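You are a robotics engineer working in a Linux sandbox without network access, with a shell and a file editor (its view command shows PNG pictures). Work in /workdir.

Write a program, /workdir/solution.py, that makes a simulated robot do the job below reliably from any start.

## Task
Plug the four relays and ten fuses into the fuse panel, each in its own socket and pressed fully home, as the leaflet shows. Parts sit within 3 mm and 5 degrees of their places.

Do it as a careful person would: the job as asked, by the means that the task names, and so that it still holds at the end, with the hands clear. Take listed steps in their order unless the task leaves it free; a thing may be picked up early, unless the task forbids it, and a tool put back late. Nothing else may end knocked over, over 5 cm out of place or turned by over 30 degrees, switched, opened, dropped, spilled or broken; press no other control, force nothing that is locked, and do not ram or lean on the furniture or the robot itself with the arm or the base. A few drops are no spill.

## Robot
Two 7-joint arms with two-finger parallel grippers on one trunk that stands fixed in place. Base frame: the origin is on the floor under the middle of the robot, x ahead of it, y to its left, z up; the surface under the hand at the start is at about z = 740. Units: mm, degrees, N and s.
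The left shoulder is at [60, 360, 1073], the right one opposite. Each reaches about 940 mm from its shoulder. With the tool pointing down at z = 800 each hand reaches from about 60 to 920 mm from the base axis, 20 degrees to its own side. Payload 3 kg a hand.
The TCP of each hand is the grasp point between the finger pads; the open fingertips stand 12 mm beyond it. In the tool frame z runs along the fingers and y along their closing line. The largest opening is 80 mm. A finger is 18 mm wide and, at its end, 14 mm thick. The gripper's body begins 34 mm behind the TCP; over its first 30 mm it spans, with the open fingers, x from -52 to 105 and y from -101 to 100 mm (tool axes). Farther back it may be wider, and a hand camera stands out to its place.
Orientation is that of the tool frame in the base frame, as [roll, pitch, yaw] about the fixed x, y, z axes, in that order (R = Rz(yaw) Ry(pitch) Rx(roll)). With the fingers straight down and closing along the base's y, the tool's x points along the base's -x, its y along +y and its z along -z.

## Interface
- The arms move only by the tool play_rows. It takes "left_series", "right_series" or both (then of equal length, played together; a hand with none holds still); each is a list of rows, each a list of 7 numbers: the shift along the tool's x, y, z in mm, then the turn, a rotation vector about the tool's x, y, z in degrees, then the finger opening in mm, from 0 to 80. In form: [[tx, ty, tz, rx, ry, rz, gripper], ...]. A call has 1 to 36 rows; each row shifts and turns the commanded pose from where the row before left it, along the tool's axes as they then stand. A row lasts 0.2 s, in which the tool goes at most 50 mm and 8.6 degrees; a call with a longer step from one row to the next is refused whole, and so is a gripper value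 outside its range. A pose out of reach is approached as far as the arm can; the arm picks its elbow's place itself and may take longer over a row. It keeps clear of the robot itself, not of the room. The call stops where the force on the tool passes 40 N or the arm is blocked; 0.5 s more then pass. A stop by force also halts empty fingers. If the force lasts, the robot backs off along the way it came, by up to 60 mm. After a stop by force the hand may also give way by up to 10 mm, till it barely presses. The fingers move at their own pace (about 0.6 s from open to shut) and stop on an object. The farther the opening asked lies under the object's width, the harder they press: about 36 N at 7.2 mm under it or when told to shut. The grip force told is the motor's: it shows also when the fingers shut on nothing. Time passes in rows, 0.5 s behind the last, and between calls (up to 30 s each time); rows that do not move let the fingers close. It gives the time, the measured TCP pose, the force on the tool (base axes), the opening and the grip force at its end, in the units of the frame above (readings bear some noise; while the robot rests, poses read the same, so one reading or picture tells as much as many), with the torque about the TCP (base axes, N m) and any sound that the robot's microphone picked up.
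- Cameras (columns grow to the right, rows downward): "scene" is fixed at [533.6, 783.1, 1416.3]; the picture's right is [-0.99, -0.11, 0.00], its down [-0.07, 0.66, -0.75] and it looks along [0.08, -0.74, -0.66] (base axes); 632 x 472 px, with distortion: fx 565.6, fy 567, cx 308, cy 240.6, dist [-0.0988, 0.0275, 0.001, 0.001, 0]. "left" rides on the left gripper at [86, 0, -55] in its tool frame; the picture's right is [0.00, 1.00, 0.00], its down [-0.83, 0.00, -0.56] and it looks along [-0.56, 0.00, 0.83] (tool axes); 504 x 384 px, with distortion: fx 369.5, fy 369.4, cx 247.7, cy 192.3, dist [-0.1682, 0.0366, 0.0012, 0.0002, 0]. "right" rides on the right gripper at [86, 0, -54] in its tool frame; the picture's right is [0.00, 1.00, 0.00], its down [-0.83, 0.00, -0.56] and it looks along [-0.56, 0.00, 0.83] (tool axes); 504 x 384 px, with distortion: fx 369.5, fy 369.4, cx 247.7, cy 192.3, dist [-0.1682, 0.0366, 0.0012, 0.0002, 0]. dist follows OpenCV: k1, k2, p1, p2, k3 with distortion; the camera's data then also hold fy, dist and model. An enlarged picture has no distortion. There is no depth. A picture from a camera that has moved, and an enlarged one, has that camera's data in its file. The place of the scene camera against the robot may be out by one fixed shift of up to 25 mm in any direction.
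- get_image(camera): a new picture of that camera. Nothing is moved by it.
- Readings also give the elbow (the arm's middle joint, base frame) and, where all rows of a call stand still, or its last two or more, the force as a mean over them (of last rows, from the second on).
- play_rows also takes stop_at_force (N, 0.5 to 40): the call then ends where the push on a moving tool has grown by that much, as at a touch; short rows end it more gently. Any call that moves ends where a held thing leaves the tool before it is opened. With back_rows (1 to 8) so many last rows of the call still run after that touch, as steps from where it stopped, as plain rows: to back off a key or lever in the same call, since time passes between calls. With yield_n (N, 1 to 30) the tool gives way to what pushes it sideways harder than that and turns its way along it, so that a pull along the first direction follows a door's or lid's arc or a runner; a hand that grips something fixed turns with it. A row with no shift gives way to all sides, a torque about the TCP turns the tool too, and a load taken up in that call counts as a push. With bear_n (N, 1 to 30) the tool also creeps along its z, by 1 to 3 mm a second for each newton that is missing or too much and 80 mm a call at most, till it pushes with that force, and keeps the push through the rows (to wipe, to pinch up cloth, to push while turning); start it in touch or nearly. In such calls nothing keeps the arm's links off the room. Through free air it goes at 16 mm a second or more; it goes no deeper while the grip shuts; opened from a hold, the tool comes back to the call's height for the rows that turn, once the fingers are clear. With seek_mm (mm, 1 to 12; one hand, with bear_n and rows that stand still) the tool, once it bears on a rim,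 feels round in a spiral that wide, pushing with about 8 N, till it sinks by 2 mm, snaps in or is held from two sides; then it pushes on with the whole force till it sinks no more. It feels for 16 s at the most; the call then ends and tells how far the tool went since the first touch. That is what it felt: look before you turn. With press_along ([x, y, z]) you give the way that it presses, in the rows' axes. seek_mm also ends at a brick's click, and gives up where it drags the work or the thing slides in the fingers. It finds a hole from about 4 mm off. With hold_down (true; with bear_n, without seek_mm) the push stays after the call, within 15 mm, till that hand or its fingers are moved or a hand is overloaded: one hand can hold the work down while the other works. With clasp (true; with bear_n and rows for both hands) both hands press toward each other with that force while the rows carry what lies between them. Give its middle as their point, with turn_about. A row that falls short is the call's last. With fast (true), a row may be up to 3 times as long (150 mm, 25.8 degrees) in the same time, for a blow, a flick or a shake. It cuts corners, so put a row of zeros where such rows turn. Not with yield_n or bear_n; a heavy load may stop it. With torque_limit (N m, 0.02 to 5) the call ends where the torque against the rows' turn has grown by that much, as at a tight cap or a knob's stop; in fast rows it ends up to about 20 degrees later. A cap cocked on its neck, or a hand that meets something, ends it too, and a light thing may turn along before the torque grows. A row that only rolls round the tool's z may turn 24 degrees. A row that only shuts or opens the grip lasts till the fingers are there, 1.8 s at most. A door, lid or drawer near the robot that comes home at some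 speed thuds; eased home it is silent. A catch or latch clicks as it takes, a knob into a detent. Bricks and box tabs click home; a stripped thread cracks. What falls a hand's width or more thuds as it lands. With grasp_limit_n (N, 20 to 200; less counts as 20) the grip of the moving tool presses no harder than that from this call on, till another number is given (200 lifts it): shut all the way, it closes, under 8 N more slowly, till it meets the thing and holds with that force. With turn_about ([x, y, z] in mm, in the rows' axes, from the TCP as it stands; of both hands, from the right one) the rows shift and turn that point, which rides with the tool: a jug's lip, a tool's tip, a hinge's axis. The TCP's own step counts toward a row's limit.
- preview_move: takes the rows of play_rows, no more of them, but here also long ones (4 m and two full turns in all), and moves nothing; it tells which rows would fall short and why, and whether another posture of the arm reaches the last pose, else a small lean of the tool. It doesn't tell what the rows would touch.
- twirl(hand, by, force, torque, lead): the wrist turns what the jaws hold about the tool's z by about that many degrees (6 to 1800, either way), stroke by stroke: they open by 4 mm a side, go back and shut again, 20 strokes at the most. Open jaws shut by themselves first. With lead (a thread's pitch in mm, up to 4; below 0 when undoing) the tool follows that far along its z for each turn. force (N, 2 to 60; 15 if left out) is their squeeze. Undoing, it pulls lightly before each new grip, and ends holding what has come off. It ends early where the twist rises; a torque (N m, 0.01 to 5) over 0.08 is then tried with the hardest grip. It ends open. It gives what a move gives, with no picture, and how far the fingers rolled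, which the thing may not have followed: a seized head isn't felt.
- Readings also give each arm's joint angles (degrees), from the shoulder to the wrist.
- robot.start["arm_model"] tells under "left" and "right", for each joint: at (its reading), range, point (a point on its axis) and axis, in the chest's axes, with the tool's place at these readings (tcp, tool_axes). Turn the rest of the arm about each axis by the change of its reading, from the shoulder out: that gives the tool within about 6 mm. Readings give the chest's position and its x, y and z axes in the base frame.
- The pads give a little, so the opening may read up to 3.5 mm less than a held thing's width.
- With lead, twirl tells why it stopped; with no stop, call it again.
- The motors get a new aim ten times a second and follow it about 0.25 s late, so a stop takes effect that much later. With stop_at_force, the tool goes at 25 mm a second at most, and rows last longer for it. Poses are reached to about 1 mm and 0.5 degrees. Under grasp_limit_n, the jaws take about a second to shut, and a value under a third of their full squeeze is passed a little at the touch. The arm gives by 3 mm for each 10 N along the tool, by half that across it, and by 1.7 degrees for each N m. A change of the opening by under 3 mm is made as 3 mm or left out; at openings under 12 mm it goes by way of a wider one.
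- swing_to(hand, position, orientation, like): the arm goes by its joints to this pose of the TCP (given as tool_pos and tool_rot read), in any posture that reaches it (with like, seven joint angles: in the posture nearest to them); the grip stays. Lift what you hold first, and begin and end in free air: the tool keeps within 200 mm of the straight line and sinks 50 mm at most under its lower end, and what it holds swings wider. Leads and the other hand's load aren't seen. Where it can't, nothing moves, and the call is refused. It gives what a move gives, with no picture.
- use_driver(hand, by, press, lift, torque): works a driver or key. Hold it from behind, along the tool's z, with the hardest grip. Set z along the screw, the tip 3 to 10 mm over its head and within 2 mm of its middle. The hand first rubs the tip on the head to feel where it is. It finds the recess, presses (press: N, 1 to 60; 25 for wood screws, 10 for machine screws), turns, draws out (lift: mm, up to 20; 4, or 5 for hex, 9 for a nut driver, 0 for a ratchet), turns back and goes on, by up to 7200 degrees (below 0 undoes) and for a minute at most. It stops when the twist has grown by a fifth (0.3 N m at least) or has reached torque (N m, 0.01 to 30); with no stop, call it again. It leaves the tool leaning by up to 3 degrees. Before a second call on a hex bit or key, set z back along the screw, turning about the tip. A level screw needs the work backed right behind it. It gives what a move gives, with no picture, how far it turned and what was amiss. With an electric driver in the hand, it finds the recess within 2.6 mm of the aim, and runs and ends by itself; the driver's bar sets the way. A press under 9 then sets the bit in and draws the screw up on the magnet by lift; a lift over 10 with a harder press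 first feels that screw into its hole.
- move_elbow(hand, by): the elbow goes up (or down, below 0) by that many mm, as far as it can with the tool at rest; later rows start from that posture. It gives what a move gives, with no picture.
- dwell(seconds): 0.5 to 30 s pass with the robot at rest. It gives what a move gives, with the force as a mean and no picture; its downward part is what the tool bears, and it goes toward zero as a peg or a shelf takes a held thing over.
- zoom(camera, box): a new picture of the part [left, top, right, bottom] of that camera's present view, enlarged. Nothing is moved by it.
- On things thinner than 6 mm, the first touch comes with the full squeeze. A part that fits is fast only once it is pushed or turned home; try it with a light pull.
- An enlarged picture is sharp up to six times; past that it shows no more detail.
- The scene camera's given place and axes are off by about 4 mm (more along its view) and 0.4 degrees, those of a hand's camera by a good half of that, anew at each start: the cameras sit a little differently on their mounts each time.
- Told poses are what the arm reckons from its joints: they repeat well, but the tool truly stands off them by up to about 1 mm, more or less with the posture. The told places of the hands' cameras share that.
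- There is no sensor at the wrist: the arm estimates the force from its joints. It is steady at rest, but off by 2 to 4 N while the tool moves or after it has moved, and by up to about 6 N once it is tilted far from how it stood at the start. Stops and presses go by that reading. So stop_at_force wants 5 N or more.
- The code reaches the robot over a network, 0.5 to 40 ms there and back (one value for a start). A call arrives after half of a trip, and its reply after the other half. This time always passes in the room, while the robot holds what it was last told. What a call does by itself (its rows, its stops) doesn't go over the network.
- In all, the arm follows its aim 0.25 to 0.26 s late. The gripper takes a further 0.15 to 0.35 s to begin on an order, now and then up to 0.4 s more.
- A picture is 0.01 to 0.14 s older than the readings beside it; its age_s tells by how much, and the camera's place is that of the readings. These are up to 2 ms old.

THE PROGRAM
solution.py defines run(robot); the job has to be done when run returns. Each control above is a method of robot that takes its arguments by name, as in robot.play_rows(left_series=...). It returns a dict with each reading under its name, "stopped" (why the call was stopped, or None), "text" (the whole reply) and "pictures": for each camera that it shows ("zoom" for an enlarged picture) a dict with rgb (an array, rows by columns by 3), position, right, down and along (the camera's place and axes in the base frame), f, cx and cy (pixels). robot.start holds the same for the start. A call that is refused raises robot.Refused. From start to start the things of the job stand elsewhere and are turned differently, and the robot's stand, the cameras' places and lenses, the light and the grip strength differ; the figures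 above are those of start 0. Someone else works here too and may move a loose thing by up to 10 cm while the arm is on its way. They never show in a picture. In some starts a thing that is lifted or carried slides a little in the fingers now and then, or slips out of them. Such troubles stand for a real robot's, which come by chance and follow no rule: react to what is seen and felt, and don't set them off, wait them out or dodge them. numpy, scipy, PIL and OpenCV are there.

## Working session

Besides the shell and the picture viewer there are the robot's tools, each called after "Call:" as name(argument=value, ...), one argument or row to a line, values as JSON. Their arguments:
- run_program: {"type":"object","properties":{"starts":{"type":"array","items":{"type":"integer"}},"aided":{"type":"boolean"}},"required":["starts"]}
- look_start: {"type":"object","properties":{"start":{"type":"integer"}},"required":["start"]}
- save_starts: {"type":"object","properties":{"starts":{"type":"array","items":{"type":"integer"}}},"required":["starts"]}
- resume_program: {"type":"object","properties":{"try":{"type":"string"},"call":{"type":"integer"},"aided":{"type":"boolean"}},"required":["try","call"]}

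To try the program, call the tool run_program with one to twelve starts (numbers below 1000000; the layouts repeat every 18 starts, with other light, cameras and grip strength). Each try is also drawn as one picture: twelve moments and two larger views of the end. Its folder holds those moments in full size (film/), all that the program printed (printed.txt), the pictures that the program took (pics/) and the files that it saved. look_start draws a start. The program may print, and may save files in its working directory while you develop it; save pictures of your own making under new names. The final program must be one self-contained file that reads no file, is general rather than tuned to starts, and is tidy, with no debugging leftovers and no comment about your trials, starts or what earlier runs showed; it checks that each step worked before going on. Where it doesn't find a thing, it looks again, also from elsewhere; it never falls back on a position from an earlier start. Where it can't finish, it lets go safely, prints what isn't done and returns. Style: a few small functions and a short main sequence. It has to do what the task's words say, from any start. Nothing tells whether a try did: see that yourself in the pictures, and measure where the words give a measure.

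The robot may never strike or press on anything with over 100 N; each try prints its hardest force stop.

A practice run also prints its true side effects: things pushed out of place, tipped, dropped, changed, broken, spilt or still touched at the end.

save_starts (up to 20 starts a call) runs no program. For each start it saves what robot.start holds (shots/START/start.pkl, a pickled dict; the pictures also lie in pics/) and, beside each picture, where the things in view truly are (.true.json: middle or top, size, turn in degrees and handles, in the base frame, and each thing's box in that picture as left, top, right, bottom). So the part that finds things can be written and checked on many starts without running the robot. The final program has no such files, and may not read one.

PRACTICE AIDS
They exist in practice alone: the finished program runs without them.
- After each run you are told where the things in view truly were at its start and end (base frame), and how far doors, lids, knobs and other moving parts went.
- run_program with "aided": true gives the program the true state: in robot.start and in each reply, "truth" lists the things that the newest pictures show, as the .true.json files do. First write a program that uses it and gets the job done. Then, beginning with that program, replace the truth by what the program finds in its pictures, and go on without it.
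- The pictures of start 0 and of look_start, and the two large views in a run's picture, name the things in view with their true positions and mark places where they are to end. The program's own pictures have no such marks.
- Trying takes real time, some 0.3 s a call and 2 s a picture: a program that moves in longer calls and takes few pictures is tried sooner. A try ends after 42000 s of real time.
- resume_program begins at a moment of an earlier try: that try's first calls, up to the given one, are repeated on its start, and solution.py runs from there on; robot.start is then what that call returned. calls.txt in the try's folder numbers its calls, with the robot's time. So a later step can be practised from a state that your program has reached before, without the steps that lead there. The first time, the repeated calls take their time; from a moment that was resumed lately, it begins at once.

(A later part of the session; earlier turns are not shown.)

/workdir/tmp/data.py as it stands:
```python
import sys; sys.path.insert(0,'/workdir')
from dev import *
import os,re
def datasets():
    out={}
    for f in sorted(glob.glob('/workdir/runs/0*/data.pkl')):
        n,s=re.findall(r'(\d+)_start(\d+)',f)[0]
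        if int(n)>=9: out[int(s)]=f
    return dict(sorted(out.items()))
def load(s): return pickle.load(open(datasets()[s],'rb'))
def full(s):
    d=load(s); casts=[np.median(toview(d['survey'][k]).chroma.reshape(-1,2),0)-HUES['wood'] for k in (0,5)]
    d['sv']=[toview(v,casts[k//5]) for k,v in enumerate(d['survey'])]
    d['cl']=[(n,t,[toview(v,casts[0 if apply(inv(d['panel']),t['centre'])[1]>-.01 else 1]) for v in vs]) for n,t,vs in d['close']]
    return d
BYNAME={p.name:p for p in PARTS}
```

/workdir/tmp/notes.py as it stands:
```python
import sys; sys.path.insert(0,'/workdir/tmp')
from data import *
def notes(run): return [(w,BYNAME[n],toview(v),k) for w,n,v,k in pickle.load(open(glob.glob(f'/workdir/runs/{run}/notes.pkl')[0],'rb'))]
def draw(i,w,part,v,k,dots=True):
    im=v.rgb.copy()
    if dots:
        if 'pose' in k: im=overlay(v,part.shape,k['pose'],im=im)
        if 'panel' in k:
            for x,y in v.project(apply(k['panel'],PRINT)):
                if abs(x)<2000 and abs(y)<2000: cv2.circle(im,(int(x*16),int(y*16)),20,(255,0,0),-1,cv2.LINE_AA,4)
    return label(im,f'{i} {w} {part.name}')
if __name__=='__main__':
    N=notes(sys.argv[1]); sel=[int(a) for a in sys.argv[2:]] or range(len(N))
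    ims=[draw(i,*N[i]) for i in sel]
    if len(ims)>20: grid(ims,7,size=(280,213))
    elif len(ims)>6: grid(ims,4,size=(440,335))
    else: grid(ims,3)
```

```bash
cd /workdir; cat src/i_find.py src/j_job.py src/x_full.py
```

```text
# ---------------------------------------------------------------- finding things

# Where the left camera looks (panel x and y, distance, yaw, lean); the right one looks at the mirror image.
WIDE_SIGHTS = [(-170, 130, 380, 0, 18), (-170, 370, 380, 0, 18), (100, 370, 380, 0, 18), (110, 130, 380, 0, 12),
               (90, 20, 300, -170, 30)]
NEAR_SIGHTS = [(-90, 70, 270, 0, 6), (0, 170, 270, -90, 12), (95, 80, 270, -150, 18), (0, 50, 270, -30, 30),
               (-220, 250, 380, -60, 6), (170, 280, 380, -60, 6), (0, 480, 380, 0, 30)]


def sightings(bench, sights):
    """The first arm's views of its side of the table."""
    arm, views = bench.arms[0], []
    for x, y, distance, yaw, lean in sights:
        with suppress(Trouble):
            point = apply(bench.panel, [x, arm.side * y, -PANEL_HEIGHT])
            arm.view_from_above(point, distance, bench.boxes(), arm.side * (yaw + np.array([0, -20, 20])), lean)
            views.append(arm.look())
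    return views


def two_views(bench, point, distance, span):
    """A view of a point from above and one from aslant."""
    arm, views = bench.arm_for(point), []
    for yaws, lean in (((-45, -20, -70, -110, -160), 30), ((45, 20, 70, 110, 160), -3)):
        arm.view_from_above(point, distance, bench.boxes(), yaws, lean)
        views.append(arm.look(point, span))
    return views


def table_grid(panel, height):
    return level_grid(apply(panel, [0, 0, height - PANEL_HEIGHT]), 570, 2)[115:-115]


def overview(views, grid, colours, blockers):
    """For each colour, how much the grid's points look like it in the views that see them; and how many views do."""
    total, count = np.zeros((len(colours), *grid.shape[:2])), np.zeros(grid.shape[:2])
    for view in views:
        pixels = view.project(grid)
        seen = view.inside(pixels)
        seen[seen] = view.sees(grid[seen], blockers)
        total += seen * np.array([sample(likeness(view, colour), pixels) for colour in colours])
        count += seen
    return total / np.maximum(count, 1), count


def white_patch(views, grid, patch, border, turn_limit, blockers):
    """The pose on a grid of a white patch, given as a box, that has no other white within a border box."""
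    cells = level_grid(np.zeros(3), 2 * int(border.half.max() * 0.65), 2)
    pattern = 2 * np.clip(0.5 - gap(cells, [patch]) / 2, 0, 1) - (gap(cells, [border]) < 0)
    white = overview(views, grid, ["white"], blockers)[0][0]
    score, pose = best_places(white, grid, pattern, np.arange(-turn_limit, turn_limit + 1), 1)[0]
    if score < 0.4:
        raise Trouble("the leaflet or a holder is not seen")
    return pose


def furniture(views, panel):
    """The boxes of the leaflet, found by the white margin along its foot, and of the two empty holders."""
    margin, border = box((0, 9), (-210, 210), (-9, 9)), box((-9, 9), (-230, 230), (-9, 9))
    boxes = placed(white_patch(views, table_grid(panel, 0), margin, border, 30, placed(panel, HOUSING)) @ shift(-2), LEAFLET)
    for holder in HOLDERS:
        patch, border = (Box(np.eye(4), holder.half + more) for more in (0, 12))
        top = white_patch(views, table_grid(panel, 18), patch, border, 45, [Box(b.pose, b.half + 8) for b in boxes])
        boxes += placed(top @ shift(z=-18), [holder])
    return boxes


def family(part):
    return part.colour if part.colour in HUES else "plain"


def patches(image, grid, least):
    """The middles of an image's patches of at least so many cells, the largest first."""
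    strong = cv2.morphologyEx(np.uint8(image > 0.3), cv2.MORPH_OPEN, np.ones((2, 2)))
    count, labels = cv2.connectedComponents(cv2.dilate(strong, np.ones((2, 2))))
    weights = sorted((image * strong * (labels == k) for k in range(1, count)), key=np.sum, reverse=True)
    return [np.tensordot(w, grid, 2) / w.sum() for w in weights if w.sum() > least]


def spots(bench, views):
    """For each colour, the places that show it where nothing known lies. Black and grey show on wood, or by hiding print."""
    colours, table = sorted({part.colour for part in PARTS} & set(HUES)), table_grid(bench.panel, 3.5)
    grid, known = bench.ground(table) + 7 * UP, [Box(b.pose, b.half + 3) for b in bench.boxes()]
    blockers = bench.fixed + known[len(bench.fixed):]
    images = dict(zip(colours, overview(views, grid, colours, blockers)[0]))
    bright = np.max([image for colour, image in images.items() if colour != "brown"], 0)
    apart = cv2.dilate(bright, np.ones((5, 5))) < 0.4
    found = {colour: patches(image * (apart if colour == "brown" else image == bright), grid, 3) for colour, image in images.items()}
    found["plain"] = patches(overview(views, table, ["plain"], known)[0][0] * apart, table, 12)
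    marks = apply(bench.panel, PRINT + UP)
    covered = marks[overview(views, marks[None], ["blank"], blockers)[0][0, 0] > 0.3]
    crowds = norm(covered[:, None] - covered, axis=2) < 25
    if crowds.any() and crowds.sum(1).max() > 7:
        found["plain"].append(covered[crowds[crowds.sum(1).argmax()]].mean(0))
    return found


def body_points(shape, pose):
    steps = np.array(list(itertools.product(np.linspace(-0.35, 0.35, 5), repeat=3)))
    return apply(pose, shape.middle + steps * [shape.width, shape.thickness, shape.height])[None]


def tint(part, pose, views, blockers):
    """The share of a part's body that shows its colour in the views; None where they don't see it."""
    shares, count = overview(views, body_points(part.shape, pose), [family(part)], blockers)
    return shares[0][count > 0].mean() if (count > 0).mean() > 0.3 else None


def inspect(bench, parts, point):
    """Look closely at a place, and give whichever of these parts lies there, with its pose noted."""
    foot, floor = bench.ground(point), bench.panel[2, 3] - PANEL_HEIGHT
    views, blockers = two_views(bench, foot + 6 * UP, 190, 90), near(bench.boxes(), foot, 200)
    (score, share, pose), part = max(((locate(part, views, foot, floor, blockers), part) for part in parts), key=lambda f: f[0][0])
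    shade = np.median(sample(views[0].light, views[0].project(body_points(part.shape, pose))))
    if part.colour in GREYS:
        part = min(parts, key=lambda relay: abs(shade - {"black": -0.5, "grey": 0.1}[relay.colour]))
    colour = tint(part, pose, views, blockers) or 0
    log("inspect", [p.name for p in parts], "->", part.name, apply(pose, part.shape.middle), pose[2, :3], score, share, colour, shade, apply(pose, part.shape.middle) - foot)
    for view in views: note("inspect", part, view, pose=pose, panel=bench.panel, foot=foot, parts=[p.name for p in parts], blockers=[tuple(b) for b in blockers])
    if score < 0.5 or share < 0.55 or colour < 0.3:
        raise Trouble("it is not there")
    bench.poses[part.name] = settled(part.shape, pose, bench.fixed)
    return part


def survey(bench, views):
    """Forget the loose parts that the views show are gone, and look closely where they show a part that is not known."""
    sought = bench.missing()
    for part in bench.loose():
        colour = tint(part, bench.poses[part.name], views, bench.boxes(part))
        if colour is None or colour < 0.2:
            sought.append(part)
        if colour is not None and colour < 0.2:
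            log("gone", part.name)
            del bench.poses[part.name]
    tried = []
    for _ in range(3):
        places = []
        for colour, points in spots(bench, views).items() if sought else ():
            fresh = [point for point in points if all(norm(point - old) > 8 for c, old in tried if c == colour)]
            places += [(colour, point) for point in fresh[:sum(family(part) == colour for part in sought)]]
        for colour, point in sorted(places, key=lambda place: -bench.arms[0].side * place[1][1]):
            tried.append((colour, point))
            with suppress(Trouble):
                sought.remove(inspect(bench, [part for part in sought if family(part) == colour], point))


def find(bench, part):
    """Seek a part where it was last, then round that place, then all over the table."""
    last = bench.poses.pop(part.name, None)
    if last is not None:
        point = bench.ground(apply(last, part.shape.middle))
        with suppress(Trouble):
            return inspect(bench, [part], point)
        with suppress(Trouble):
            survey(bench, two_views(bench, point, 340, 400))
    for sights in (WIDE_SIGHTS, NEAR_SIGHTS):
        if part.name not in bench.poses:
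            views = sightings(bench, sights)
            bench.use(bench.arms[1])
            survey(bench, views + sightings(bench, sights))
    if part.name not in bench.poses:
        raise Lost("it is not found")


def first_look(bench):
    """The panel's rough pose, with the room round it and all that the leaflet may take up."""
    arm = bench.arms[0]
    bench.arms[1].swing(HOME)
    for x, y in ((660, 20), (600, -100), (680, 140), (520, 40)):
        arm.go([arm.eye_on(np.array([x, y, 790.0]), 350, 0, lean) for lean in (12, 0)], [], np.array([0, 9]))
        pose, quality = find_panel(arm.look(), 790)
        log("first", untwist(pose), quality)
        if quality > 0.5:
            panel = shift(*pose[:3, 3]) @ turn(z=untwist(pose)[5])
            screen = placed(panel @ shift(140, 0, -PANEL_HEIGHT), [Box(LEAFLET[0].pose, np.array([4.0, 400, 150]))])
            bench.place(panel, screen)
            return
    raise Trouble("the panel is not found")


def tune(bench):
    """Feel the panel's height with the first arm, and fit its camera's pose and colour cast."""
    arm, boxes = bench.arms[0], bench.boxes()
    arm.go([hand_pose(apply(bench.panel, [-30, arm.side * 30, 32]), 0, 0)], boxes)
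    arm.grip(20)
    if not arm.touch(moved(arm.aim, -40 * UP)):
        raise Trouble("the panel is not felt")
    panel = shift(z=arm.pose[2, 3] - 12 - bench.panel[2, 3]) @ bench.panel
    arm.opening, point, views = 80.0, apply(panel, [0, arm.side * 30, 0]), []
    arm.line(moved(arm.pose, 50 * UP))
    for yaw, lean in ((0, 18), (-70, 6), (70, 0)):
        arm.view_from_above(point, 210, boxes, arm.side * yaw * np.array([1, 0.7]), lean)
        views.append(arm.look(point, 170))
    arm.lens, bench.panel = calibrate(views, panel, find_fingers(arm.look(arm.pose[:3, 3], 110), arm.width), arm.lens)
    log("cal", untwist(arm.lens), untwist(bench.panel))
    arm.cast = arm.cast + np.median(sightings(bench, WIDE_SIGHTS[:1])[0].chroma, (0, 1)) - HUES["wood"]


def take_stock(bench):
    """Find the panel, what stands round it, and the parts."""
    first_look(bench)
    views = []
    for arm in list(bench.arms):
        bench.use(arm)
        tune(bench)
        views += sightings(bench, WIDE_SIGHTS)
    bench.place(bench.panel, furniture(views, bench.panel))
    log("furniture", *[untwist(b.pose)[[0, 1, 5]] for b in bench.fixed[-3:]])
    for view in views: note("survey", PARTS[0], view, panel=bench.panel)
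    survey(bench, views)


# ---------------------------------------------------------------- handling the parts

SEARCH = [(0, 0), (0, 0.6), (0, -0.6), (0.8, 0), (-0.8, 0), (0, 0), (0, 1.2), (0, -1.2)]


def check_grip(arm, plan):
    if not -4 < arm.width - plan.width < 2:
        log("  width", arm.width, plan.width)
        raise Trouble("it is not well between the fingers")


def pick(bench, part, plan):
    """Look once more where the part lies, grasp it and lift it."""
    arm, shape, pose = bench.use(plan.arm), part.shape, bench.poses[part.name]
    down, middle = sinking(plan.tool), apply(pose, shape.middle)
    boxes = near(bench.boxes(part), middle, 150)
    arm.approach(moved(plan.tool, -12 * down) @ shift(z=-45), plan.tool, bench.boxes())
    arm.grip(plan.width + 2 * plan.play)
    view = arm.look(middle, 60)
    seen, score = relocate(part, view, pose, boxes, 8, np.arange(-12, 13, 4)[:, None] * UP)
    seen, share = fit_part(shape, [view], seen, boxes, (1, 1, 0.05, 0.01, 0.01, 2), (1, 0.7, 0.5))
    log("pick", part.name, arm.hand, "lean", np.degrees(np.arccos(-plan.tool[2, 2])), "w", plan.width, "moved", apply(seen, shape.middle) - middle, untwist(seen @ inv(pose))[5], score, share)
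    note("pick", part, view, pose=seen, panel=bench.panel)
    if share < 0.55:
        raise Trouble("it is not where it was")
    bench.poses[part.name], tool = seen, seen @ inv(pose) @ plan.tool
    low = tip_level(tool, plan.width) < lowest(shape, seen) + TIP_GAP + 0.6
    if not arm.line(moved(tool, -12 * down), moved(tool, -4 * down), step=5, stop_at_force=9):
        raise Trouble("the fingers met something")
    met = arm.touch(moved(tool, 3 * low * down))
    log(" touch", low, met, arm.pose[:3, 3] - tool[:3, 3])
    arm.grip(0)
    arm.hold = inv(arm.pose) @ seen
    arm.hold[1, 3] = (inv(tool) @ seen)[1, 3]
    log(" shut", arm.width, untwist(arm.hold)[:3])
    check_grip(arm, plan)
    arm.line(moved(arm.aim, -8 * down), moved(arm.aim, -45 * down), step=15)
    check_grip(arm, plan)


def let_go(arm):
    arm.hold = None
    arm.grip(arm.width + 6)
    arm.line(moved(arm.aim, 10 * UP), moved(arm.aim, 45 * UP))


def put(bench, part, plan):
    """Lay the held part down at the plan's goal."""
    arm, tool = plan.arm, plan.goal @ inv(plan.arm.hold)
    arm.approach(moved(tool, 35 * UP), tool, bench.boxes(part))
    check_grip(arm, plan)
    met = arm.touch(moved(tool, 7 * UP), 9, 5) or arm.touch(moved(tool, -3 * UP))
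    log(" put", met, arm.pose[:3, 3] - tool[:3, 3], arm.width)
    bench.poses[part.name] = moved(plan.goal, (arm.pose - tool)[:3, 3] * [1, 1, 0])
    let_go(arm)


def check_roll(bench, part):
    """Look down on a relay that was just laid down, to be sure which way round its pins are."""
    arm, pose, boxes = bench.arms[0], bench.poses[part.name], bench.boxes(part)
    pins = apply(pose, -5 * UP)
    arm.view_from_above(pins, 170, boxes)
    view = arm.look(apply(pose, 7 * UP), 75)
    rolls = [relocate(part, view, pose @ turn(z=roll), near(boxes, pins, 150), 4, np.outer((-4, 0, 4), UP)) for roll in (0, 90, 180, 270)]
    log(" roll", np.array([score for _, score in rolls]))
    bench.poses[part.name] = max(rolls, key=lambda found: found[1])[0]
    note("roll", part, view, pose=bench.poses[part.name], panel=bench.panel)


def sight(bench, part, arm, goal):
    """From a picture of the held part with its pins on the panel: renew its pose in the hand, and give the socket's pose."""
    shape, held, boxes = part.shape, arm.pose @ arm.hold, near(bench.boxes(part), goal[:3, 3], 150)
    tips = -shape.pin * UP
    view = arm.look(apply(held, tips / 2), 55)
    panel, printed, count = fit_panel(view, bench.panel, boxes + placed(held, shape.boxes), (0.7, 0.7, 0.2, 0.05, 0.05, 0.2), (1.2, 1, 0.8, 0.5))
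    socket, closing = panel @ inv(bench.panel) @ goal, arm.pose[:3, 1]
    held = shift(z=-lowest(shape, inv(socket) @ held)) @ held
    tries = []
    for reach, tilts, slack in ((2, [0], 0.3), (6, range(-20, 21, 4), 3)):
        seen, score = relocate(part, view, held, boxes, reach, np.outer(tilts, closing))
        seen = shift(z=-lowest(shape, inv(socket) @ seen)) @ seen
        seen, share = fit_part(shape, [view], seen, boxes, np.r_[1, 1, 0.03, 0.3 + slack * np.abs(closing)], (1, 0.7, 0.5, 0.3), tips)
        log(" sight", untwist(inv(bench.panel) @ panel)[:3], printed, count, "part", untwist(inv(arm.pose @ arm.hold) @ seen), score, share)
        tries.append((share - slack / 30, seen))
        if share > 0.8:
            break
    share, seen = max(tries, key=lambda found: found[0])
    note("sight", part, view, pose=seen, panel=panel, held=held, arm=arm.pose, panel0=bench.panel, goal=goal)
    if share < 0.4:
        raise Trouble("it has shifted in the fingers")
    arm.hold = inv(arm.pose) @ seen
    return socket


def bear_down(arm, tool, force):
    """Sink on the upright line of a tool pose till that force is met; True where something snaps home first.

    The arm gives by turning about its shoulder, so the aim is led toward the shoulder as the load grows."""
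    out = tool[:3, 3] - arm.chain.points[1]
    slant = 0.72 * out[2] * out * [1, 1, 0] / (out[:2] @ out[:2])
    while arm.aim[2, 3] > tool[2, 3] - 25:
        sag = max(arm.pose[2, 3] - arm.aim[2, 3], 0)
        moving = arm.line(moved(tool, (arm.aim[2, 3] - 1.5 - tool[2, 3]) * UP + slant * min(sag + 0.8, 2 * sag)))
        log("   bear", (arm.pose - tool)[:3, 3], arm.pose[2, 3] - arm.aim[2, 3], arm.force, arm.heard)
        if "snap" in (arm.heard or ""):
            return True
        if not moving or arm.force[2] > force or norm((arm.pose - tool)[:2, 3]) > 2.5:
            break
    return False


def unload(arm, rise):
    arm.line(arm.pose, moved(arm.pose, rise * UP), step=5)


def feel_panel(bench, part, arm, goal):
    """Set the held part's pins down beside their slots and look: gives the socket's pose."""
    tool = goal @ inv(arm.hold)
    for aside in (-3.5, 4):
        beside = moved(tool, part.shape.pin * UP + aside * unit(tool[:3, 0] * [1, 1, 0]))
        if arm.touch(moved(beside, 7 * UP), 9, 5) or arm.touch(moved(beside, -5 * UP)):
            log(" ref", (arm.pose - beside)[:3, 3], arm.force)
            return sight(bench, part, arm, goal)
        arm.line(moved(beside, 7 * UP))
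    raise Trouble("its pins do not meet the panel")


def plug(bench, part, plan):
    """Feel the held part's pins into their slots and push it in; True where it snapped home."""
    arm, pin, tool = plan.arm, part.shape.pin, plan.goal @ inv(plan.arm.hold)
    arm.approach(moved(tool, (pin + 30) * UP), tool, bench.boxes(part))
    check_grip(arm, plan)
    socket = None
    for offset in SEARCH:
        socket = feel_panel(bench, part, arm, plan.goal) if socket is None else socket
        tool = socket @ shift(*offset) @ inv(arm.hold)
        arm.line(moved(arm.aim, 2 * UP), moved(tool, (pin + 2) * UP), moved(tool, (pin + 1) * UP), step=3)
        home = bear_down(arm, tool, 7)
        log(" probe", offset, untwist(inv(socket) @ arm.pose @ arm.hold)[:2], "depth", tool[2, 3] + pin - arm.pose[2, 3], arm.force)
        pushed = arm.pose[2, 3] < tool[2, 3] + pin - 0.9
        home = home or pushed and bear_down(arm, tool, 32)
        proud = arm.pose[2, 3] - tool[2, 3]
        log(" push", untwist(inv(socket) @ arm.pose @ arm.hold), arm.force, home, arm.width)
        if home or proud < 3 and norm((arm.pose - tool)[:2, 3]) < 1.5:
            bench.poses[part.name] = socket
            unload(arm, 0)
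            let_go(arm)
            return home
        unload(arm, pin - proud + 3 + 9 * pushed)
        socket = None if pushed else socket
    raise Trouble("its pins do not find their slots")


def press(bench, part):
    """Press on a plugged part's head with shut fingertips, and feel whether it is home."""
    arm, socket = bench.arms[0], bench.poses[part.name]
    tool = hand_pose(apply(socket, (part.shape.height + 12) * UP), np.degrees(np.arctan2(-arm.aim[0, 1], arm.aim[1, 1])), 0)
    arm.grip(0)
    arm.line(moved(tool, (part.shape.pin + 8) * UP))
    arm.touch(moved(tool, -3 * UP))
    home = bear_down(arm, tool, 33) or -1.5 < arm.pose[2, 3] - tool[2, 3] < 0.6
    log(" press", arm.pose[2, 3] - tool[2, 3], arm.force, arm.heard)
    unload(arm, 50)
    if not home:
        raise Trouble("it is not home")


def drag(bench, part):
    """Draw a part that the fingers can't take toward the open table."""
    arm, tool, way = plan_drag(bench.arms, part.shape, bench.poses[part.name], bench.boxes(part))
    bench.use(arm).approach(moved(tool, 45 * UP), tool, bench.boxes())
    arm.grip(0)
    met = arm.touch(moved(tool, 6 * UP), 9, 5) or arm.touch(moved(tool, -4 * UP))
    log("drag", part.name, arm.hand, untwist(tool), way, met, (arm.pose - tool)[:3, 3])
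    arm.line(moved(arm.aim, -2 * UP), moved(arm.aim, way - 2 * UP), step=4, stop_at_force=20)
    log(" dragged", (arm.pose - tool)[:3, 3], arm.force, arm.stopped)
    bench.poses[part.name] = moved(bench.poses[part.name], (arm.pose - tool)[:3, 3] * [1, 1, 0])
    arm.line(moved(arm.aim, 50 * UP))


def set_down(bench, part):
    """Lay the held part on a free spot of the table."""
    arm, boxes = bench.arms[0], bench.boxes(part)
    spots = level_grid(apply(bench.panel, [-190, arm.side * 60, 20 - PANEL_HEIGHT]), 70, 10).reshape(-1, 3)
    spot = spots[gap(spots, [b for b in boxes if b.half.max() < 200]).argmax()]
    tools = np.array([hand_pose(spot + 50 * UP, yaw, lean) for yaw in range(-90, 91, 45) for lean in (0, 25, 50)])
    arm.go(tools, boxes, 4 * np.abs((tools @ arm.hold)[:, 2, 2]))
    arm.touch(moved(arm.aim, -70 * UP), 7, 3)
    bench.poses[part.name] = arm.pose @ arm.hold
    let_go(arm)


def recover(bench, part):
    """After trouble, rise and empty the hand."""
    arm = bench.arms[0]
    if arm.hold is not None:
        arm.grip(0)
        bench.poses[part.name] = arm.pose @ arm.hold
        log(" recover", arm.width, bench.poses[part.name][:3, 3])
        arm.hold = arm.hold if arm.width > 1.5 else None
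    arm.line(moved(arm.aim, 40 * UP), step=15)
    if arm.hold is not None:
        set_down(bench, part)


def advance(bench, part, stuck):
    """Take a part one step on its way: into the open, to the panel's edge, or home."""
    plan = None if stuck else plan_way(bench.arms, part, bench.poses[part.name], bench.panel, bench.boxes(part))
    if plan is None:
        drag(bench, part)
        find(bench, part)
    elif plan.goal[2, 2] < 0.9:
        pick(bench, part, plan)
        put(bench, part, plan)
        if part.shape is RELAY:
            check_roll(bench, part)
    else:
        pick(bench, part, plan)
        if not plug(bench, part, plan):
            press(bench, part)
        bench.home.add(part.name)
        note("done", part, plan.arm.look(plan.goal[:3, 3], 60), pose=plan.goal, panel=bench.panel)


def fit_in(bench, part, refused):
    """Get one part home. After each trouble it is sought afresh; if trouble lasts, its surroundings too, or it is drawn elsewhere."""
    troubles, lost = 0, part.name not in bench.poses
    for _ in range(12):
        if part.name in bench.home:
            return
        try:
            if lost:
                find(bench, part)
            if lost and troubles % 3 == 2:
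                survey(bench, two_views(bench, bench.poses[part.name][:3, 3], 340, 400))
            stuck, lost = lost and troubles % 3 == 0 and troubles > 0, False
            advance(bench, part, stuck)
        except Lost:
            return
        except (Trouble, refused) as trouble:
            log("TROUBLE", part.name, trouble)
            troubles, lost = troubles + 1, True
            for _ in range(3):
                with suppress(Trouble, refused):
                    recover(bench, part)
                    break

import pickle, time, traceback
NOTES=[]; CLOCK=[0]; LOG=open('log.txt','w')
def log(*a):
    print(int(CLOCK[0]),*[np.round(x,2) if isinstance(x,(float,np.ndarray,np.floating)) else x for x in a],file=LOG,flush=True)
def keep(v):
    d=dict(v.__dict__); [d.pop(k) for k in ('tone','chroma','light')]; d['fingers']=[tuple(b) for b in d['fingers']]; return d
_look=Arm.look
def look(self,*a):
    v=_look(self,*a); v.cast=self.cast; return v
Arm.look=look
_read=Arm.read
def read(self,r):
    CLOCK[0]=r['time']; _read(self,r)
    if self.stopped and 'touch' not in self.stopped and 'grown' not in self.stopped: log('    stop:',self.stopped[:90],self.force)
Arm.read=read
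def note(what,part,view,**k):
    NOTES.append((what,part.name,keep(view),k)); 
    if what!='survey': log('    note',len(NOTES)-1)
def run(robot):
    np.set_printoptions(precision=2,suppress=True,linewidth=200)
    bench=Bench(robot)
    try:
        take_stock(bench)
        log('STOCK',[p.name for p in bench.missing()])
        for step in STEPS:
            for part in step:
                fit_in(bench,part,robot.Refused)
                log('RESULT',part.name,part.name in bench.home)
                pickle.dump(NOTES,open('notes.pkl','wb'))
        bench.arms[0].travel(HOME,bench.boxes())
    except Exception as e:
        log('CRASH',traceback.format_exc()); print('CRASH',repr(e))
    pickle.dump(NOTES,open('notes.pkl','wb'))
    print('undone',[p.name for p in PARTS if p.name not in bench.home])
```

```bash
cd /workdir; ls; ls tries 2>/dev/null | tail -30; cat tmp/sub.py; cat tmp/t34.py; cat tmp/t30.py
```

```text
build.sh
dev.py
lib0.py
mont.py
pics
runs
shots
solution.py
src
start0
tmp
def sub(f,*pairs):
    s=open(f).read()
    for a,b in pairs:
        if isinstance(a,tuple):
            i=s.index(a[0]); j=s.index(a[1],i) if a[1] else len(s); s=s[:i]+b+s[j:]
        else:
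            assert a in s,(f,a); s=s.replace(a,b)
    open(f,'w').write(s)
from t11 import *
def one(a):
    s,name=a; arms,panel,fx,P=scene(s); part=BYNAME[name]
    for p in PARTS[:PARTS.index(part)]: P[p.name]=panel@p.socket
    boxes=fx+sum((placed(p,BYNAME[n].shape.boxes) for n,p in P.items() if n!=part.name),[])
    return s,*play(arms,part,P[name],panel,fx,boxes)[1:]
if __name__=='__main__':
  for o in Pool(2).imap(one,[(11,'green maxi fuse'),(11,'green blade fuse'),(10,'blue blade fuse'),(11,'blue blade fuse'),(4,'blue blade fuse'),(10,'green maxi fuse'),(1,'black relay'),(7,'yellow blade fuse')]): print(*o,flush=True)
import sys; sys.path.insert(0,'/workdir/tmp')
from notes import *
ims=[]
for a in sys.argv[1:]:
    run,ks=a.split(':'); N=pickle.load(open(glob.glob(f'/workdir/runs/{run}/notes.pkl')[0],'rb'))
    for k in ks.split(','):
        i=int(k.rstrip('r')); w,n,v,kw=N[i]; ims.append(draw(i,w,BYNAME[n],toview(v),kw,not k.endswith('r')))
grid(ims,3 if len(ims)<7 else 4,size=(504,384) if len(ims)<7 else (420,320))
```

View /workdir/start0/pics/000_scene.png

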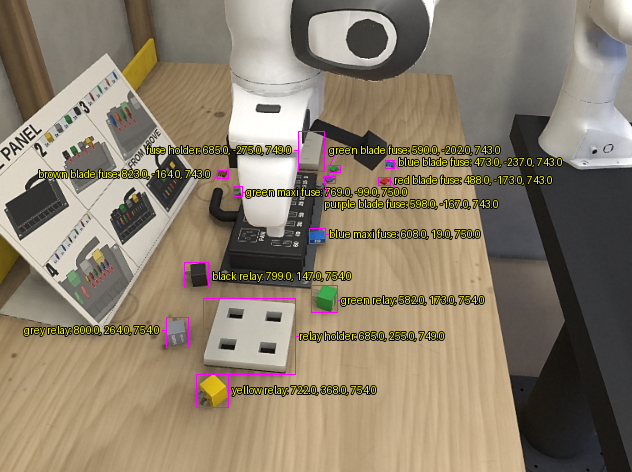

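```bash
cd /workdir; ls runs | tail -14; ls runs/022* | head -20; for d in runs/022*; do echo $d; grep -c TROUBLE $d/log.txt; done 2>/dev/null; grep -h TROUBLE runs/022*/log.txt | cut -d' ' -f2- | sed -E 's/TROUBLE [a-z]+ //' | sort | uniq -c | sort -rn
```

```text
021_start2
021_start8
022_start108
022_start109
022_start110
022_start111
022_start112
022_start113
022_start114
022_start115
022_start116
022_start117
022_start118
022_start119
runs/022_start108:
calls.txt
film
film.png
log.txt
notes.pkl
pics
printed.txt
solution.py

runs/022_start109:
calls.txt
film
film.png
log.txt
notes.pkl
pics
printed.txt
solution.py

runs/022_start108
0
runs/022_start109
0
runs/022_start110
0
runs/022_start111
4
runs/022_start112
7
runs/022_start113
4
runs/022_start114
3
runs/022_start115
2
runs/022_start116
1
runs/022_start117
0
runs/022_start118
4
runs/022_start119
24
     13 blade fuse no hand gets at it
     12 maxi fuse no hand gets at it
      7 blade fuse it is not well between the fingers
      3 relay it is not where it was
      3 maxi fuse the fingers met something
      3 blade fuse it is not where it was
      2 relay the arm was stopped on its way
      2 relay it is not well between the fingers
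      2 blade fuse its pins do not find their slots
      1 relay it has shifted in the fingers
      1 blade fuse it is not home
```

```bash
cd /workdir; cat tmp/t11.py; cat tmp/t31.py
```

```text
import sys; sys.path.insert(0,'/workdir/tmp')
from data import *
from multiprocessing import Pool
R=pickle.load(open('/workdir/tmp/poses.pkl','rb')); T=pickle.load(open('/workdir/tmp/truths.pkl','rb'))
def fixed(s):
    panel,tr=T[s]; b=placed(panel,HOUSING+PLATE+BOLTS+TABLE+WALLS+CABLE)
    t=tr['leaflet']; b+=placed(shift(*t['centre'])@turn(z=t['yaw']+90)@shift(-96.5,0,-133),LEAFLET)
    for n,h in zip(('fuse holder','relay holder'),HOLDERS): t=tr[n]; b+=placed(shift(*t['centre'])@turn(z=t['yaw']+90)@shift(z=-9),[h])
    return b
def scene(s):
    class Rb: start=pickle.load(open(f'/workdir/shots/{s}/start.pkl','rb'))
    arms=[Arm(Rb,'right'),Arm(Rb,'left')]; panel=T[s][0]; fx=fixed(s)
    P={n:settled(BYNAME[n].shape,p,fx) for ss,n,p in R if ss==s}
    return arms,panel,fx,P
def play(arms,part,pose,panel,fx,boxes):
    t0=time.time(); txt=f'{part.name} {apply(inv(panel),apply(pose,part.shape.middle)).round()} up{pose[2,:3].round(1)}'; n=0; odd=False; sh=[]; ok=False
    bench=Bench.__new__(Bench); bench.panel,bench.fixed=panel,fx
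    try:
        for n in range(7):
            pl=plan_way(arms,part,pose,panel,boxes,sh)
            if pl is None:
                a,op,tool,way=plan_drag(arms,part.shape,pose,boxes,sh); sh.append(tool); pose=moved(pose,way); txt+=f' | drag {a.hand[0]}{op} {way[:2].round()} lean {np.degrees(np.arccos(-tool[2,2])):.0f}'; odd=True
                ax=np.abs(pose[2,:3]).argmax(); pose=turned(pose,part.shape.middle,np.degrees(np.cross(pose[:3,ax]*np.sign(pose[2,ax]),UP)))
                pose=shift(z=bench.ground(apply(pose,part.shape.middle))[2]-lowest(part.shape,pose))@pose
                continue
            if pl.arm is not arms[0]: arms.reverse()
            e=pl.goal@inv(pl.hold)
            txt+=f' | {pl.arm.hand[0]} w{pl.width:.0f} p{pl.play:.1f} lean {np.degrees(np.arccos(-pl.tool[2,2])):.0f}>{np.degrees(np.arccos(-e[2,2])):.0f}'
            odd|=abs(pl.width-part.shape.width)>.1 or pl.play!=4.5
            pose=pl.goal
            if pl.goal[2,2]>.9: odd|=e[1,0]>-.9; ok=True; break
            txt+=f' y{apply(inv(panel),pl.goal[:3,3])[1]:.0f}' if pl.goal[2,3]>panel[2,3] else ' open'
        odd|=n!=1
    except Trouble as e: txt+=' '+str(e); odd=True
    return odd,ok,txt+f' t {time.time()-t0:.1f}'
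def job(s):
    arms,panel,fx,P=scene(s); out=[]
    for part in PARTS:
        if part.name not in P: out.append(f'{s} {part.name} missing'); continue
        boxes=fx+sum((placed(p,BYNAME[n].shape.boxes) for n,p in P.items() if n!=part.name),[])
        odd,ok,txt=play(arms,part,P[part.name],panel,fx,boxes)
        if odd: out.append(f'{s} '+'FAIL '*(not ok)+txt)
        P[part.name]=panel@part.socket
    return out
if __name__=='__main__':
    for o in Pool(2).imap(job,[int(a) for a in sys.argv[1:]] or range(18)): print('\n'.join(o),flush=True)
import re,glob,sys,numpy as np
np.set_printoptions(precision=1,suppress=True,linewidth=220)
PIN={'relay':11,'maxi':12.5,'blade':6.8}; out={k:[] for k in PIN}
for f in sorted(glob.glob(f'runs/{sys.argv[1]}*/log.txt')):
    seq=[]
    for l in open(f):
        if ' pick ' in l: kind=[k for k in PIN if k in l][0]
        m=re.search(r'bear \[(.*?)\] (\S+) \[(.*?)\] (.*)',l)
        if m: seq.append((PIN[kind]-float(m[1].split()[2]),float(m[3].split()[2])))
        if ' probe ' in l: off=re.search(r'\(.*?\)',l)[0]
        if ' push ' in l:
            s=np.array(seq); out[kind].append((f[14:17],off,'True' in l,s)); seq=[]
        if ' press ' in l: seq=[]
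for k,v in out.items():
    first=[x for x in v if x[1]=='(0, 0)']; print(k,len(v),'first',len(first),'home',sum(x[2] for x in first),'other offsets home',[(x[0],x[1]) for x in v if x[2] and x[1]!='(0, 0)'])
    for F in (5,8,11,14,17):
        d=[np.interp(F,np.maximum.accumulate(s[:,1]),s[:,0]) for _,_,h,s in v if h and s[:,1].max()>F]
        if d: print('  F',F,len(d),np.percentile(d,[0,5,25,50,75,100]))
    print('  peak',np.percentile([s[:,1].max() for _,_,h,s in v if h],[0,25,50,75,100]),'snap depth',np.percentile([s[-1,0] for _,_,h,s in v if h],[0,25,50,75,100]))
    print('  miss',[(a,o,float(round(s[-1,0],1)),int(s[-1,1])) for a,o,h,s in v if not h])
```

```bash
cd /workdir; python tmp/t31.py 022; for s in 111 113 114 115 116 118; do echo "== $s"; grep -v -E "bear|note" runs/022_start$s/log.txt | grep -B5 -A2 TROUBLE | cut -c1-190; done
```

```text
relay 54 first 46 home 42 other offsets home [('108', '(0, -0.6)'), ('108', '(0, -0.6)'), ('111', '(0, -0.6)'), ('118', '(0, -0.6)')]
  F 5 46 [2.6 2.7 3.2 3.5 3.8 4.2]
  F 8 46 [3.8 4.  4.4 4.7 4.9 5.2]
  F 11 46 [4.9 4.9 5.1 5.3 5.4 5.8]
  F 14 46 [5.3 5.5 5.8 5.9 6.1 6.5]
  F 17 44 [5.9 6.1 6.3 6.5 6.7 7.4]
  peak [15.3 18.1 19.1 20.1 22.6] snap depth [ 9.3  9.9 10.3 10.7 11.1]
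  miss [('108', '(0, 0)', -0.2, 9), ('108', '(0, 0.6)', -0.2, 7), ('108', '(0, 0)', 0.2, 8), ('108', '(0, 0.6)', 0.1, 8), ('111', '(0, 0)', -0.1, 10), ('111', '(0, 0.6)', 0.1, 9), ('118', '(0, 0)', -0.0, 8), ('118', '(0, 0.6)', 0.2, 7)]
maxi 64 first 48 home 35 other offsets home [('108', '(0, 0.6)'), ('109', '(0, 1.2)'), ('109', '(0, 0.6)'), ('111', '(0, 0.6)'), ('111', '(0, 0.6)'), ('112', '(0, 0.6)'), ('112', '(0, 0.6)'), ('115', '(0, 0.6)'), ('115', '(0, 0.6)'), ('116', '(0, 0.6)'), ('116', '(0, 0.6)'), ('118', '(0, 0.6)')]
  F 5 47 [0.5 0.8 3.2 3.8 5.8 6.6]
  F 8 47 [3.8 4.1 6.2 6.6 6.9 8. ]
  F 11 46 [6.5 6.6 6.9 7.4 7.5 9.5]
  F 14 34 [7.  7.2 7.4 7.7 8.  8.7]
  F 17 20 [ 7.6  7.7  7.8  8.   8.2 10. ]
  peak [11.  13.9 16.8 18.6 22.5] snap depth [10.9 11.4 11.9 12.2 12.8]
  miss [('108', '(0, 0)', -0.2, 8), ('109', '(0, 0)', 0.4, 8), ('109', '(0, 0.6)', 0.0, 7), ('109', '(0, -0.6)', 0.2, 10), ('109', '(0.8, 0)', 0.4, 10), ('109', '(-0.8, 0)', 0.3, 9), ('109', '(0, 0)', 0.2, 7), ('109', '(0, 0)', -0.1, 7), ('111', '(0, 0)', -0.0, 9), ('111', '(0, 0)', -0.1, 8), ('112', '(0, 0)', 0.1, 8), ('112', '(0, 0)', 0.3, 7), ('115', '(0, 0)', -0.1, 10), ('115', '(0, 0)', -0.0, 9), ('116', '(0, 0)', 0.8, 9), ('116', '(0, 0)', 0.0, 7), ('118', '(0, 0)', -0.1, 8)]
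blade 106 first 77 home 57 other offsets home [('108', '(0, 0.6)'), ('108', '(0, 0.6)'), ('110', '(-0.8, 0)'), ('113', '(0, 0.6)'), ('113', '(0, 0.6)'), ('113', '(0.8, 0)'), ('114', '(0, 0.6)'), ('115', '(0, 0.6)')]
  F 5 65 [0.2 0.3 0.4 0.6 0.8 1.1]
  F 8 65 [0.8 0.9 1.1 1.2 1.3 1.6]
  F 11 65 [1.1 1.3 1.4 1.6 1.9 2.6]
  F 14 65 [1.3 1.7 2.1 2.4 2.6 3. ]
  F 17 63 [1.5 2.  2.7 3.  3.2 3.6]
  peak [16.7 18.9 19.7 20.7 22.6] snap depth [5.2 6.2 6.6 6.9 9.9]
  miss [('108', '(0, 0)', 0.9, 7), ('108', '(0, 0)', 0.8, 7), ('110', '(0, 0)', 0.6, 7), ('110', '(0, 0.6)', 0.8, 7), ('110', '(0, -0.6)', 0.6, 7), ('110', '(0.8, 0)', 0.3, 7), ('112', '(0, 0)', 0.5, 9), ('112', '(0, 0.6)', 0.1, 7), ('112', '(0, -0.6)', -0.2, 7), ('112', '(0.8, 0)', -0.2, 7), ('112', '(-0.8, 0)', -0.1, 7), ('112', '(0, 0)', 0.0, 8), ('112', '(0, 1.2)', 0.0, 8), ('112', '(0, -1.2)', -0.9, 9), ('113', '(0, 0)', 0.8, 7), ('113', '(0, 0)', -0.0, 8), ('113', '(0, 0.6)', 0.0, 9), ('113', '(0, -0.6)', -0.0, 7), ('113', '(0.8, 0)', 0.2, 8), ('113', '(-0.8, 0)', -1.4, 7), ('113', '(0, 0)', -1.3, 8), ('113', '(0, 1.2)', -1.3, 8), ('113', '(0, -1.2)', -0.8, 7), ('113', '(0, 0)', 0.8, 7), ('113', '(0, 0)', 0.6, 7), ('113', '(0, 0.6)', 0.8, 7), ('113', '(0, -0.6)', 0.6, 7), ('113', '(0.8, 0)', -0.1, 9), ('113', '(-0.8, 0)', 0.6, 9), ('113', '(0, 0)', 0.8, 7), ('113', '(0, 0.6)', -0.2, 8), ('113', '(0, -0.6)', 0.9, 7), ('114', '(0, 0)', 0.9, 7), ('115', '(0, 0)', 0.7, 8), ('116', '(0, 0)', 9.8, 33), ('116', '(0, 0)', 9.7, 1), ('116', '(0, 0)', 9.7, 32), ('116', '(0, 0)', 9.6, 0), ('116', '(0, 0)', 10.0, 35), ('118', '(0, 0)', 10.0, 3), ('118', '(0, 0)', 9.2, 33)]
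== 111
259 STOCK []
280 pick black relay right lean 9.52 w 34.06 moved [-0.37 -0.61  0.08] -0.15 0.81 0.98
284  touch False False [-0.14  0.16  0.04]
285  shut 28.1 [-8.15 -4.11  6.22]
285   width 28.1 34.06
285 TROUBLE black relay it is not well between the fingers
286  recover 28.1 [766.18 -75.2  760.41]
297     stop: stopped in row 18 (right hand): the force on the tool changed by as much as was asked; the [ 1.   1.8 -1.4]
--
907  sight [0.47 0.23 0.07] 0.98 42 part [-0.07  0.66 -0.1   1.69  0.04  0.15] 0.48 0.84
914  probe (0, 0) [-0.16  0.87] depth 6.89 [ 3.1 -2.   8. ]
918  push [-0.11  0.74  0.71 -0.01  0.54  0.23] [ 1.7 -3.9 11.7] True 28.4
922 RESULT red maxi fuse True
929 pick yellow blade fuse right lean 0.0 w 22.33 moved [0. 0. 0.] 0.0 -0.0 0.0
929 TROUBLE yellow blade fuse it is not where it was
938 inspect ['yellow blade fuse'] -> yellow blade fuse [607.62 -78.72 749.99] [ 0.  1. -0.] 1.43 0.94 0.76 -0.09 [-0.23 -0.01  3.75]
952 pick yellow blade fuse right lean 0.0 w 22.33 moved [0. 0. 0.] -0.0 -0.0 0.0
952 TROUBLE yellow blade fuse it is not where it was
961 inspect ['yellow blade fuse'] -> yellow blade fuse [607.91 -78.63 749.54] [ 0.    1.   -0.01] 1.46 0.93 0.79 -0.08 [0.29 0.08 3.3 ]
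986 inspect ['red blade fuse'] -> red blade fuse [655.8   10.14 799.57] [ 0.3   0.03 -0.95] 0.69 0.65 0.71 -0.32 [-2.85  5.37  9.33]
--
1088     stop: stopped in row 6 (right hand): the force on the tool changed by as much as was asked; the  [ 0.  -0.5 -0.6]
1088 drag red blade fuse right [ 655.8    10.14  825.78 -142.8   109.58    0.  ] [-53.13 -14.24   0.  ] True [-0.5   0.16 -1.08]
1092  dragged [-52.9  -13.94  -3.58] [ 0.1  0.3 -1.5] None
1099 inspect ['red blade fuse'] -> red blade fuse [617.5   -5.47 742.1 ] [ 0. -1.  0.] 0.03 0.0 0 -0.42 [14.6  -1.67  1.79]
1118 inspect ['red blade fuse'] -> red blade fuse [651.21  17.14 801.08] [-1.    0.04 -0.04] 0.84 0.72 0.51 -0.5 [ 9.67  4.44 10.84]
1118 TROUBLE red blade fuse no hand gets at it
1154 inspect ['red blade fuse'] -> red blade fuse [654.8   16.4  805.62] [-0.01 -0.02  1.  ] 0.78 0.9 0 -0.39 [ 3.59 -0.74 15.38]
1237 inspect ['red blade fuse'] -> red blade fuse [ 802.71 -324.29  743.38] [-0.  1. -0.] 1.7 0.97 1.0 -0.63 [ 2.26 -1.93  3.07]
== 113
312  shut 28.1 [ 1.71  0.   18.21]
324     stop: stopped in row 6 (right hand): the force on the tool changed by as much as was asked; the  [-0.6 -0.8  1.2]
324  ref [ 0.9   0.01 -0.84] [-0.6 -0.8  1.2]
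324  sight [-0.04 -0.98 -0.28] 1.0 21 part [ 2.34 -0.64  0.58  0.09  0.28  0.  ] -0.04 0.36
324  sight [-0.04 -0.98 -0.28] 1.0 21 part [ -3.57  -3.46   3.11 -16.22   0.31   0.33] 0.03 0.47
324 TROUBLE black relay it has shifted in the fingers
325  recover 27.1 [718.5   81.08 800.87]
333     stop: stopped in row 12 (right hand): the force on the tool changed by as much as was asked; the [-0.6 -1.4  2. ]
--
396  sight [-0.07 -0.82 -0.1 ] 1.0 21 part [ 0.15  0.36 -0.2   0.52 -0.44 -0.15] 0.29 0.94
403  probe (0, 0) [ 0.42 -0.2 ] depth 5.09 [-0.2 -0.6  8.1]
408  push [ 0.09 -0.3   0.24  0.72 -0.78 -0.08] [ 0.9 -0.8 16.6] True 28.1
412 RESULT black relay True
420 pick green relay right lean 0.0 w 27.9 moved [-2.56  0.99  0.  ] 4.1 -0.9 0.0
420 TROUBLE green relay it is not where it was
429 inspect ['green relay'] -> green relay [444.87 173.35 764.06] [-0.  0.  1.] -0.46 0.01 0 0.03 [-9.81 16.47 23.45]
453 inspect ['green relay', 'green maxi fuse', 'green blade fuse'] -> green relay [441.33 234.48 754.69] [ 0. -1.  0.] 1.99 0.91 1.0 -0.33 [ 8.15 -8.15 14.08]
--
969 RESULT red maxi fuse True
976 pick yellow blade fuse right lean 25.7 w 19.2 moved [0.1  0.07 0.01] 0.09 1.3 1.0
980  touch False False [-0.26 -0.45  0.29]
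981  shut 11.2 [11.15 -2.8  12.12]
981   width 11.2 19.2
981 TROUBLE yellow blade fuse it is not well between the fingers
982  recover 11.2 [ 746.14 -146.66  748.24]
994     stop: stopped in row 21 (right hand): the force on the tool changed by as much as was asked; the [-2.7  0.4  2. ]
--
1149  push [-0.01  0.05  8.13 -0.23  0.29 -0.14] [-0.2 -0.3  8.5] False 17.8
1153  probe (0, 1.2) [-0.31  1.55] depth -1.3 [-0.6  0.   8.5]
1153  push [-0.31  1.55  8.13 -0.23  0.29 -0.14] [-0.6  0.   8.5] False 17.8
1157  probe (0, -1.2) [-0.07 -1.31] depth -0.81 [ 1.  -0.6  7.6]
1157  push [-0.07 -1.31  7.66 -0.43  0.48 -0.17] [ 1.  -0.6  7.6] False 17.8
1158 TROUBLE red blade fuse its pins do not find their slots
1159  recover 17.8 [660.6  -33.82 799.73]
1168     stop: stopped in row 20 (right hand): the force on the tool changed by as much as was asked; the [-1.6 -2.2  1. ]
== 114
307  sight [-0.4  -0.7  -0.26] 1.0 22 part [ 0.24  0.04 -0.09  1.43 -0.15  0.13] 0.45 0.97
312  probe (0, 0) [0.01 0.31] depth 3.43 [0.1 2.7 7.1]
319  push [-0.03 -0.06 -0.06  0.66 -0.66  0.21] [-1.1  2.8 18.6] True 28.1
323 RESULT black relay True
332 pick green relay right lean 10.0 w 27.9 moved [0.25 0.95 0.  ] 3.61 -0.46 0.03
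332 TROUBLE green relay it is not where it was
342 inspect ['green relay'] -> green relay [ 565.27 -134.38  762.1 ] [-0.13 -0.02  0.99] -0.07 0.49 0.0 -0.56 [ 24.76 -11.85  21.95]
368 inspect ['green relay'] -> green relay [ 444.43 -108.    753.58] [-0. -1. -0.] 1.93 0.94 0.98 -0.3 [ 9.64 -9.35 13.44]
--
1054 RESULT green blade fuse True
1059 pick brown blade fuse right lean 0.0 w 19.2 moved [-0.35  0.   -0.02] 0.35 1.51 0.99
1064  touch False False [-0.27  0.41  0.49]
1065  shut 11.3 [-0.16 -2.8  12.33]
1065   width 11.3 19.2
1065 TROUBLE brown blade fuse it is not well between the fingers
1065  recover 11.3 [ 557.39 -331.36  742.66]
1073     stop: stopped in row 20 (right hand): the force on the tool changed by as much as was asked; the [0.5 1.8 2. ]
--
1091 pick brown blade fuse right lean 0.0 w 18.9 moved [ 0.41  0.26 -0.02] -0.31 1.02 0.87
1096  touch True False [ 0.26 -0.12 -0.81]
1097     stop: stopped in row 1 (right hand): the force on the tool passed its limit at 40 N (the reading [0.3 0.3 1. ]
1097  shut 18.0 [7.49 0.   9.22]
1098   width 0.0 18.9
1098 TROUBLE brown blade fuse it is not well between the fingers
1099  recover 0.0 [ 363.95 -116.59  787.38]
1104 inspect ['brown blade fuse'] -> brown blade fuse [ 363.97 -110.78  742.79] [0.03 1.   0.03] 1.49 0.89 0.97 -0.35 [ 0.14 -0.4   2.65]
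== 115
467  sight [ 0.77 -0.07  0.12] 1.0 23 part [-0.09 -0.36 -0.07  0.3   0.14  0.  ] 0.5 0.83
473  probe (0, 0) [-0.07 -0.56] depth 4.12 [0.8 1.1 7.3]
479  push [-0.24 -0.4   1.09  0.2  -0.68 -0.08] [-0.4 -0.5 20.8] True 28.1
483 RESULT grey relay True
493 pick yellow relay left lean 0.0 w 27.9 moved [-1.3  -4.26 -0.  ] 0.04 -0.59 0.0
493 TROUBLE yellow relay it is not where it was
502 inspect ['yellow relay'] -> yellow relay [712.51 280.14 764.1 ] [ 0. -0.  1.] -0.54 0.03 0.0 -0.02 [ -3.13 -18.45  24.17]
525 inspect ['yellow relay', 'yellow blade fuse'] -> yellow relay [770.25 260.02 753.96] [ 0. -1. -0.] 2.0 0.9 1.0 0.05 [-7.3  -0.87 14.02]
--
1110 RESULT red blade fuse True
1122 pick green blade fuse left lean 0.0 w 19.2 moved [-0.72 -0.11  0.01] -0.37 1.35 0.98
1126  touch False False [ 0.01 -0.11  0.08]
1127  shut 12.2 [-8.95  2.8  12.05]
1127   width 12.2 19.2
1127 TROUBLE green blade fuse it is not well between the fingers
1128  recover 12.2 [678.03 -56.98 742.57]
1141     stop: stopped in row 18 (left hand): the force on the tool changed by as much as was asked; the  [0.8 0.  1.2]
== 116
470 pick yellow relay left lean 0.0 w 27.9 moved [ 0.23 -0.12 -0.02] -0.09 1.9 0.96
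474  touch False False [0.5  0.13 0.37]
475  shut 28.0 [-15.37   0.     4.8 ]
476     stop: stopped in row 4 (left hand): the held thing left the tool; the commanded pose is now the  [ 0.3 -0.4 -0.3]
476   width 0.0 27.9
476 TROUBLE yellow relay it is not well between the fingers
477  recover 0.0 [692.84 473.58 799.43]
482 inspect ['yellow relay'] -> yellow relay [687.16 484.15 754.07] [ 0. -1. -0.] 2.19 0.95 1.0 -0.04 [-0.08 -0.54 14.07]
== 118
701  probe (0, 0) [-0.31  0.23] depth 5.87 [ 1.3 -1.4  7.5]
707  push [-0.07  0.19 -0.   -0.62  0.36  0.01] [ 2.8  2.9 17.3] True 28.3
711 RESULT orange maxi fuse True
722 pick green maxi fuse right lean 0.0 w 28.9 moved [-0.24  0.06 -0.  ] -0.1 0.79 1.0
725     stop: stopped in row 12 (right hand): the force on the tool changed by as much as was asked; the [ 1.1 -0.4  0.6]
725 TROUBLE green maxi fuse the fingers met something
735 inspect ['green maxi fuse'] -> green maxi fuse [764.25 -45.4  750.36] [ 0.  1. -0.] 1.67 0.96 0.75 -0.19 [0.47 0.2  4.36]
752 pick green maxi fuse right lean 0.0 w 28.9 moved [-0.69 -0.1  -0.  ] 0.04 0.78 1.0
755     stop: stopped in row 12 (right hand): the force on the tool changed by as much as was asked; the [ 0.7 -1.1  1.5]
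755 TROUBLE green maxi fuse the fingers met something
765 inspect ['green maxi fuse'] -> green maxi fuse [764.36 -46.03 749.88] [ 0.01  1.   -0.01] 1.68 0.98 0.77 -0.19 [ 0.8  -0.53  3.88]
788 inspect ['yellow blade fuse'] -> yellow blade fuse [723.84 -91.57 796.32] [-0.13 -0.02 -0.99] 0.56 0.78 0 0.41 [3.65 4.91 6.32]
817 pick green maxi fuse right lean 0.0 w 28.9 moved [-0.98  0.66 -0.01] -0.24 0.75 1.0
820     stop: stopped in row 12 (right hand): the force on the tool changed by as much as was asked; the [ 0.2 -1.2  1.5]
820 TROUBLE green maxi fuse the fingers met something
829 inspect ['green maxi fuse'] -> green maxi fuse [764.1  -45.84 750.14] [ 0.01  1.   -0.01] 1.65 0.98 0.77 -0.19 [ 0.72 -0.47  4.14]
847     stop: stopped in row 6 (right hand): the force on the tool changed by as much as was asked; the  [ 1.5 -0.7  0.5]
--
1049  probe (0, 0) [ 0.18 -0.07] depth 0.98 [1.3 0.7 7.7]
1057     stop: stopped in row 1 (right hand): the force on the tool passed its limit at 40 N (the reading [0.9 1.  3.4]
1057  push [-0.21  0.67 -3.14 -0.3   0.26 -0.15] [0.9 1.  3.4] False 18.2
1065     stop: stopped in row 8 (right hand): the force on the tool changed by as much as was asked; the  [0.  0.8 1.4]
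1066  press 2.21 [-0.6  0.7  3.1] None
1069 TROUBLE yellow blade fuse it is not home
1076 inspect ['yellow blade fuse'] -> yellow blade fuse [660.16 -18.34 799.73] [0.05 0.01 1.  ] 1.43 0.86 0.97 0.02 [-0.55  0.12  9.73]
1094 pick yellow blade fuse right lean 0.0 w 18.9 moved [ 0.77 -0.95 -0.02] -0.79 1.27 0.88
```

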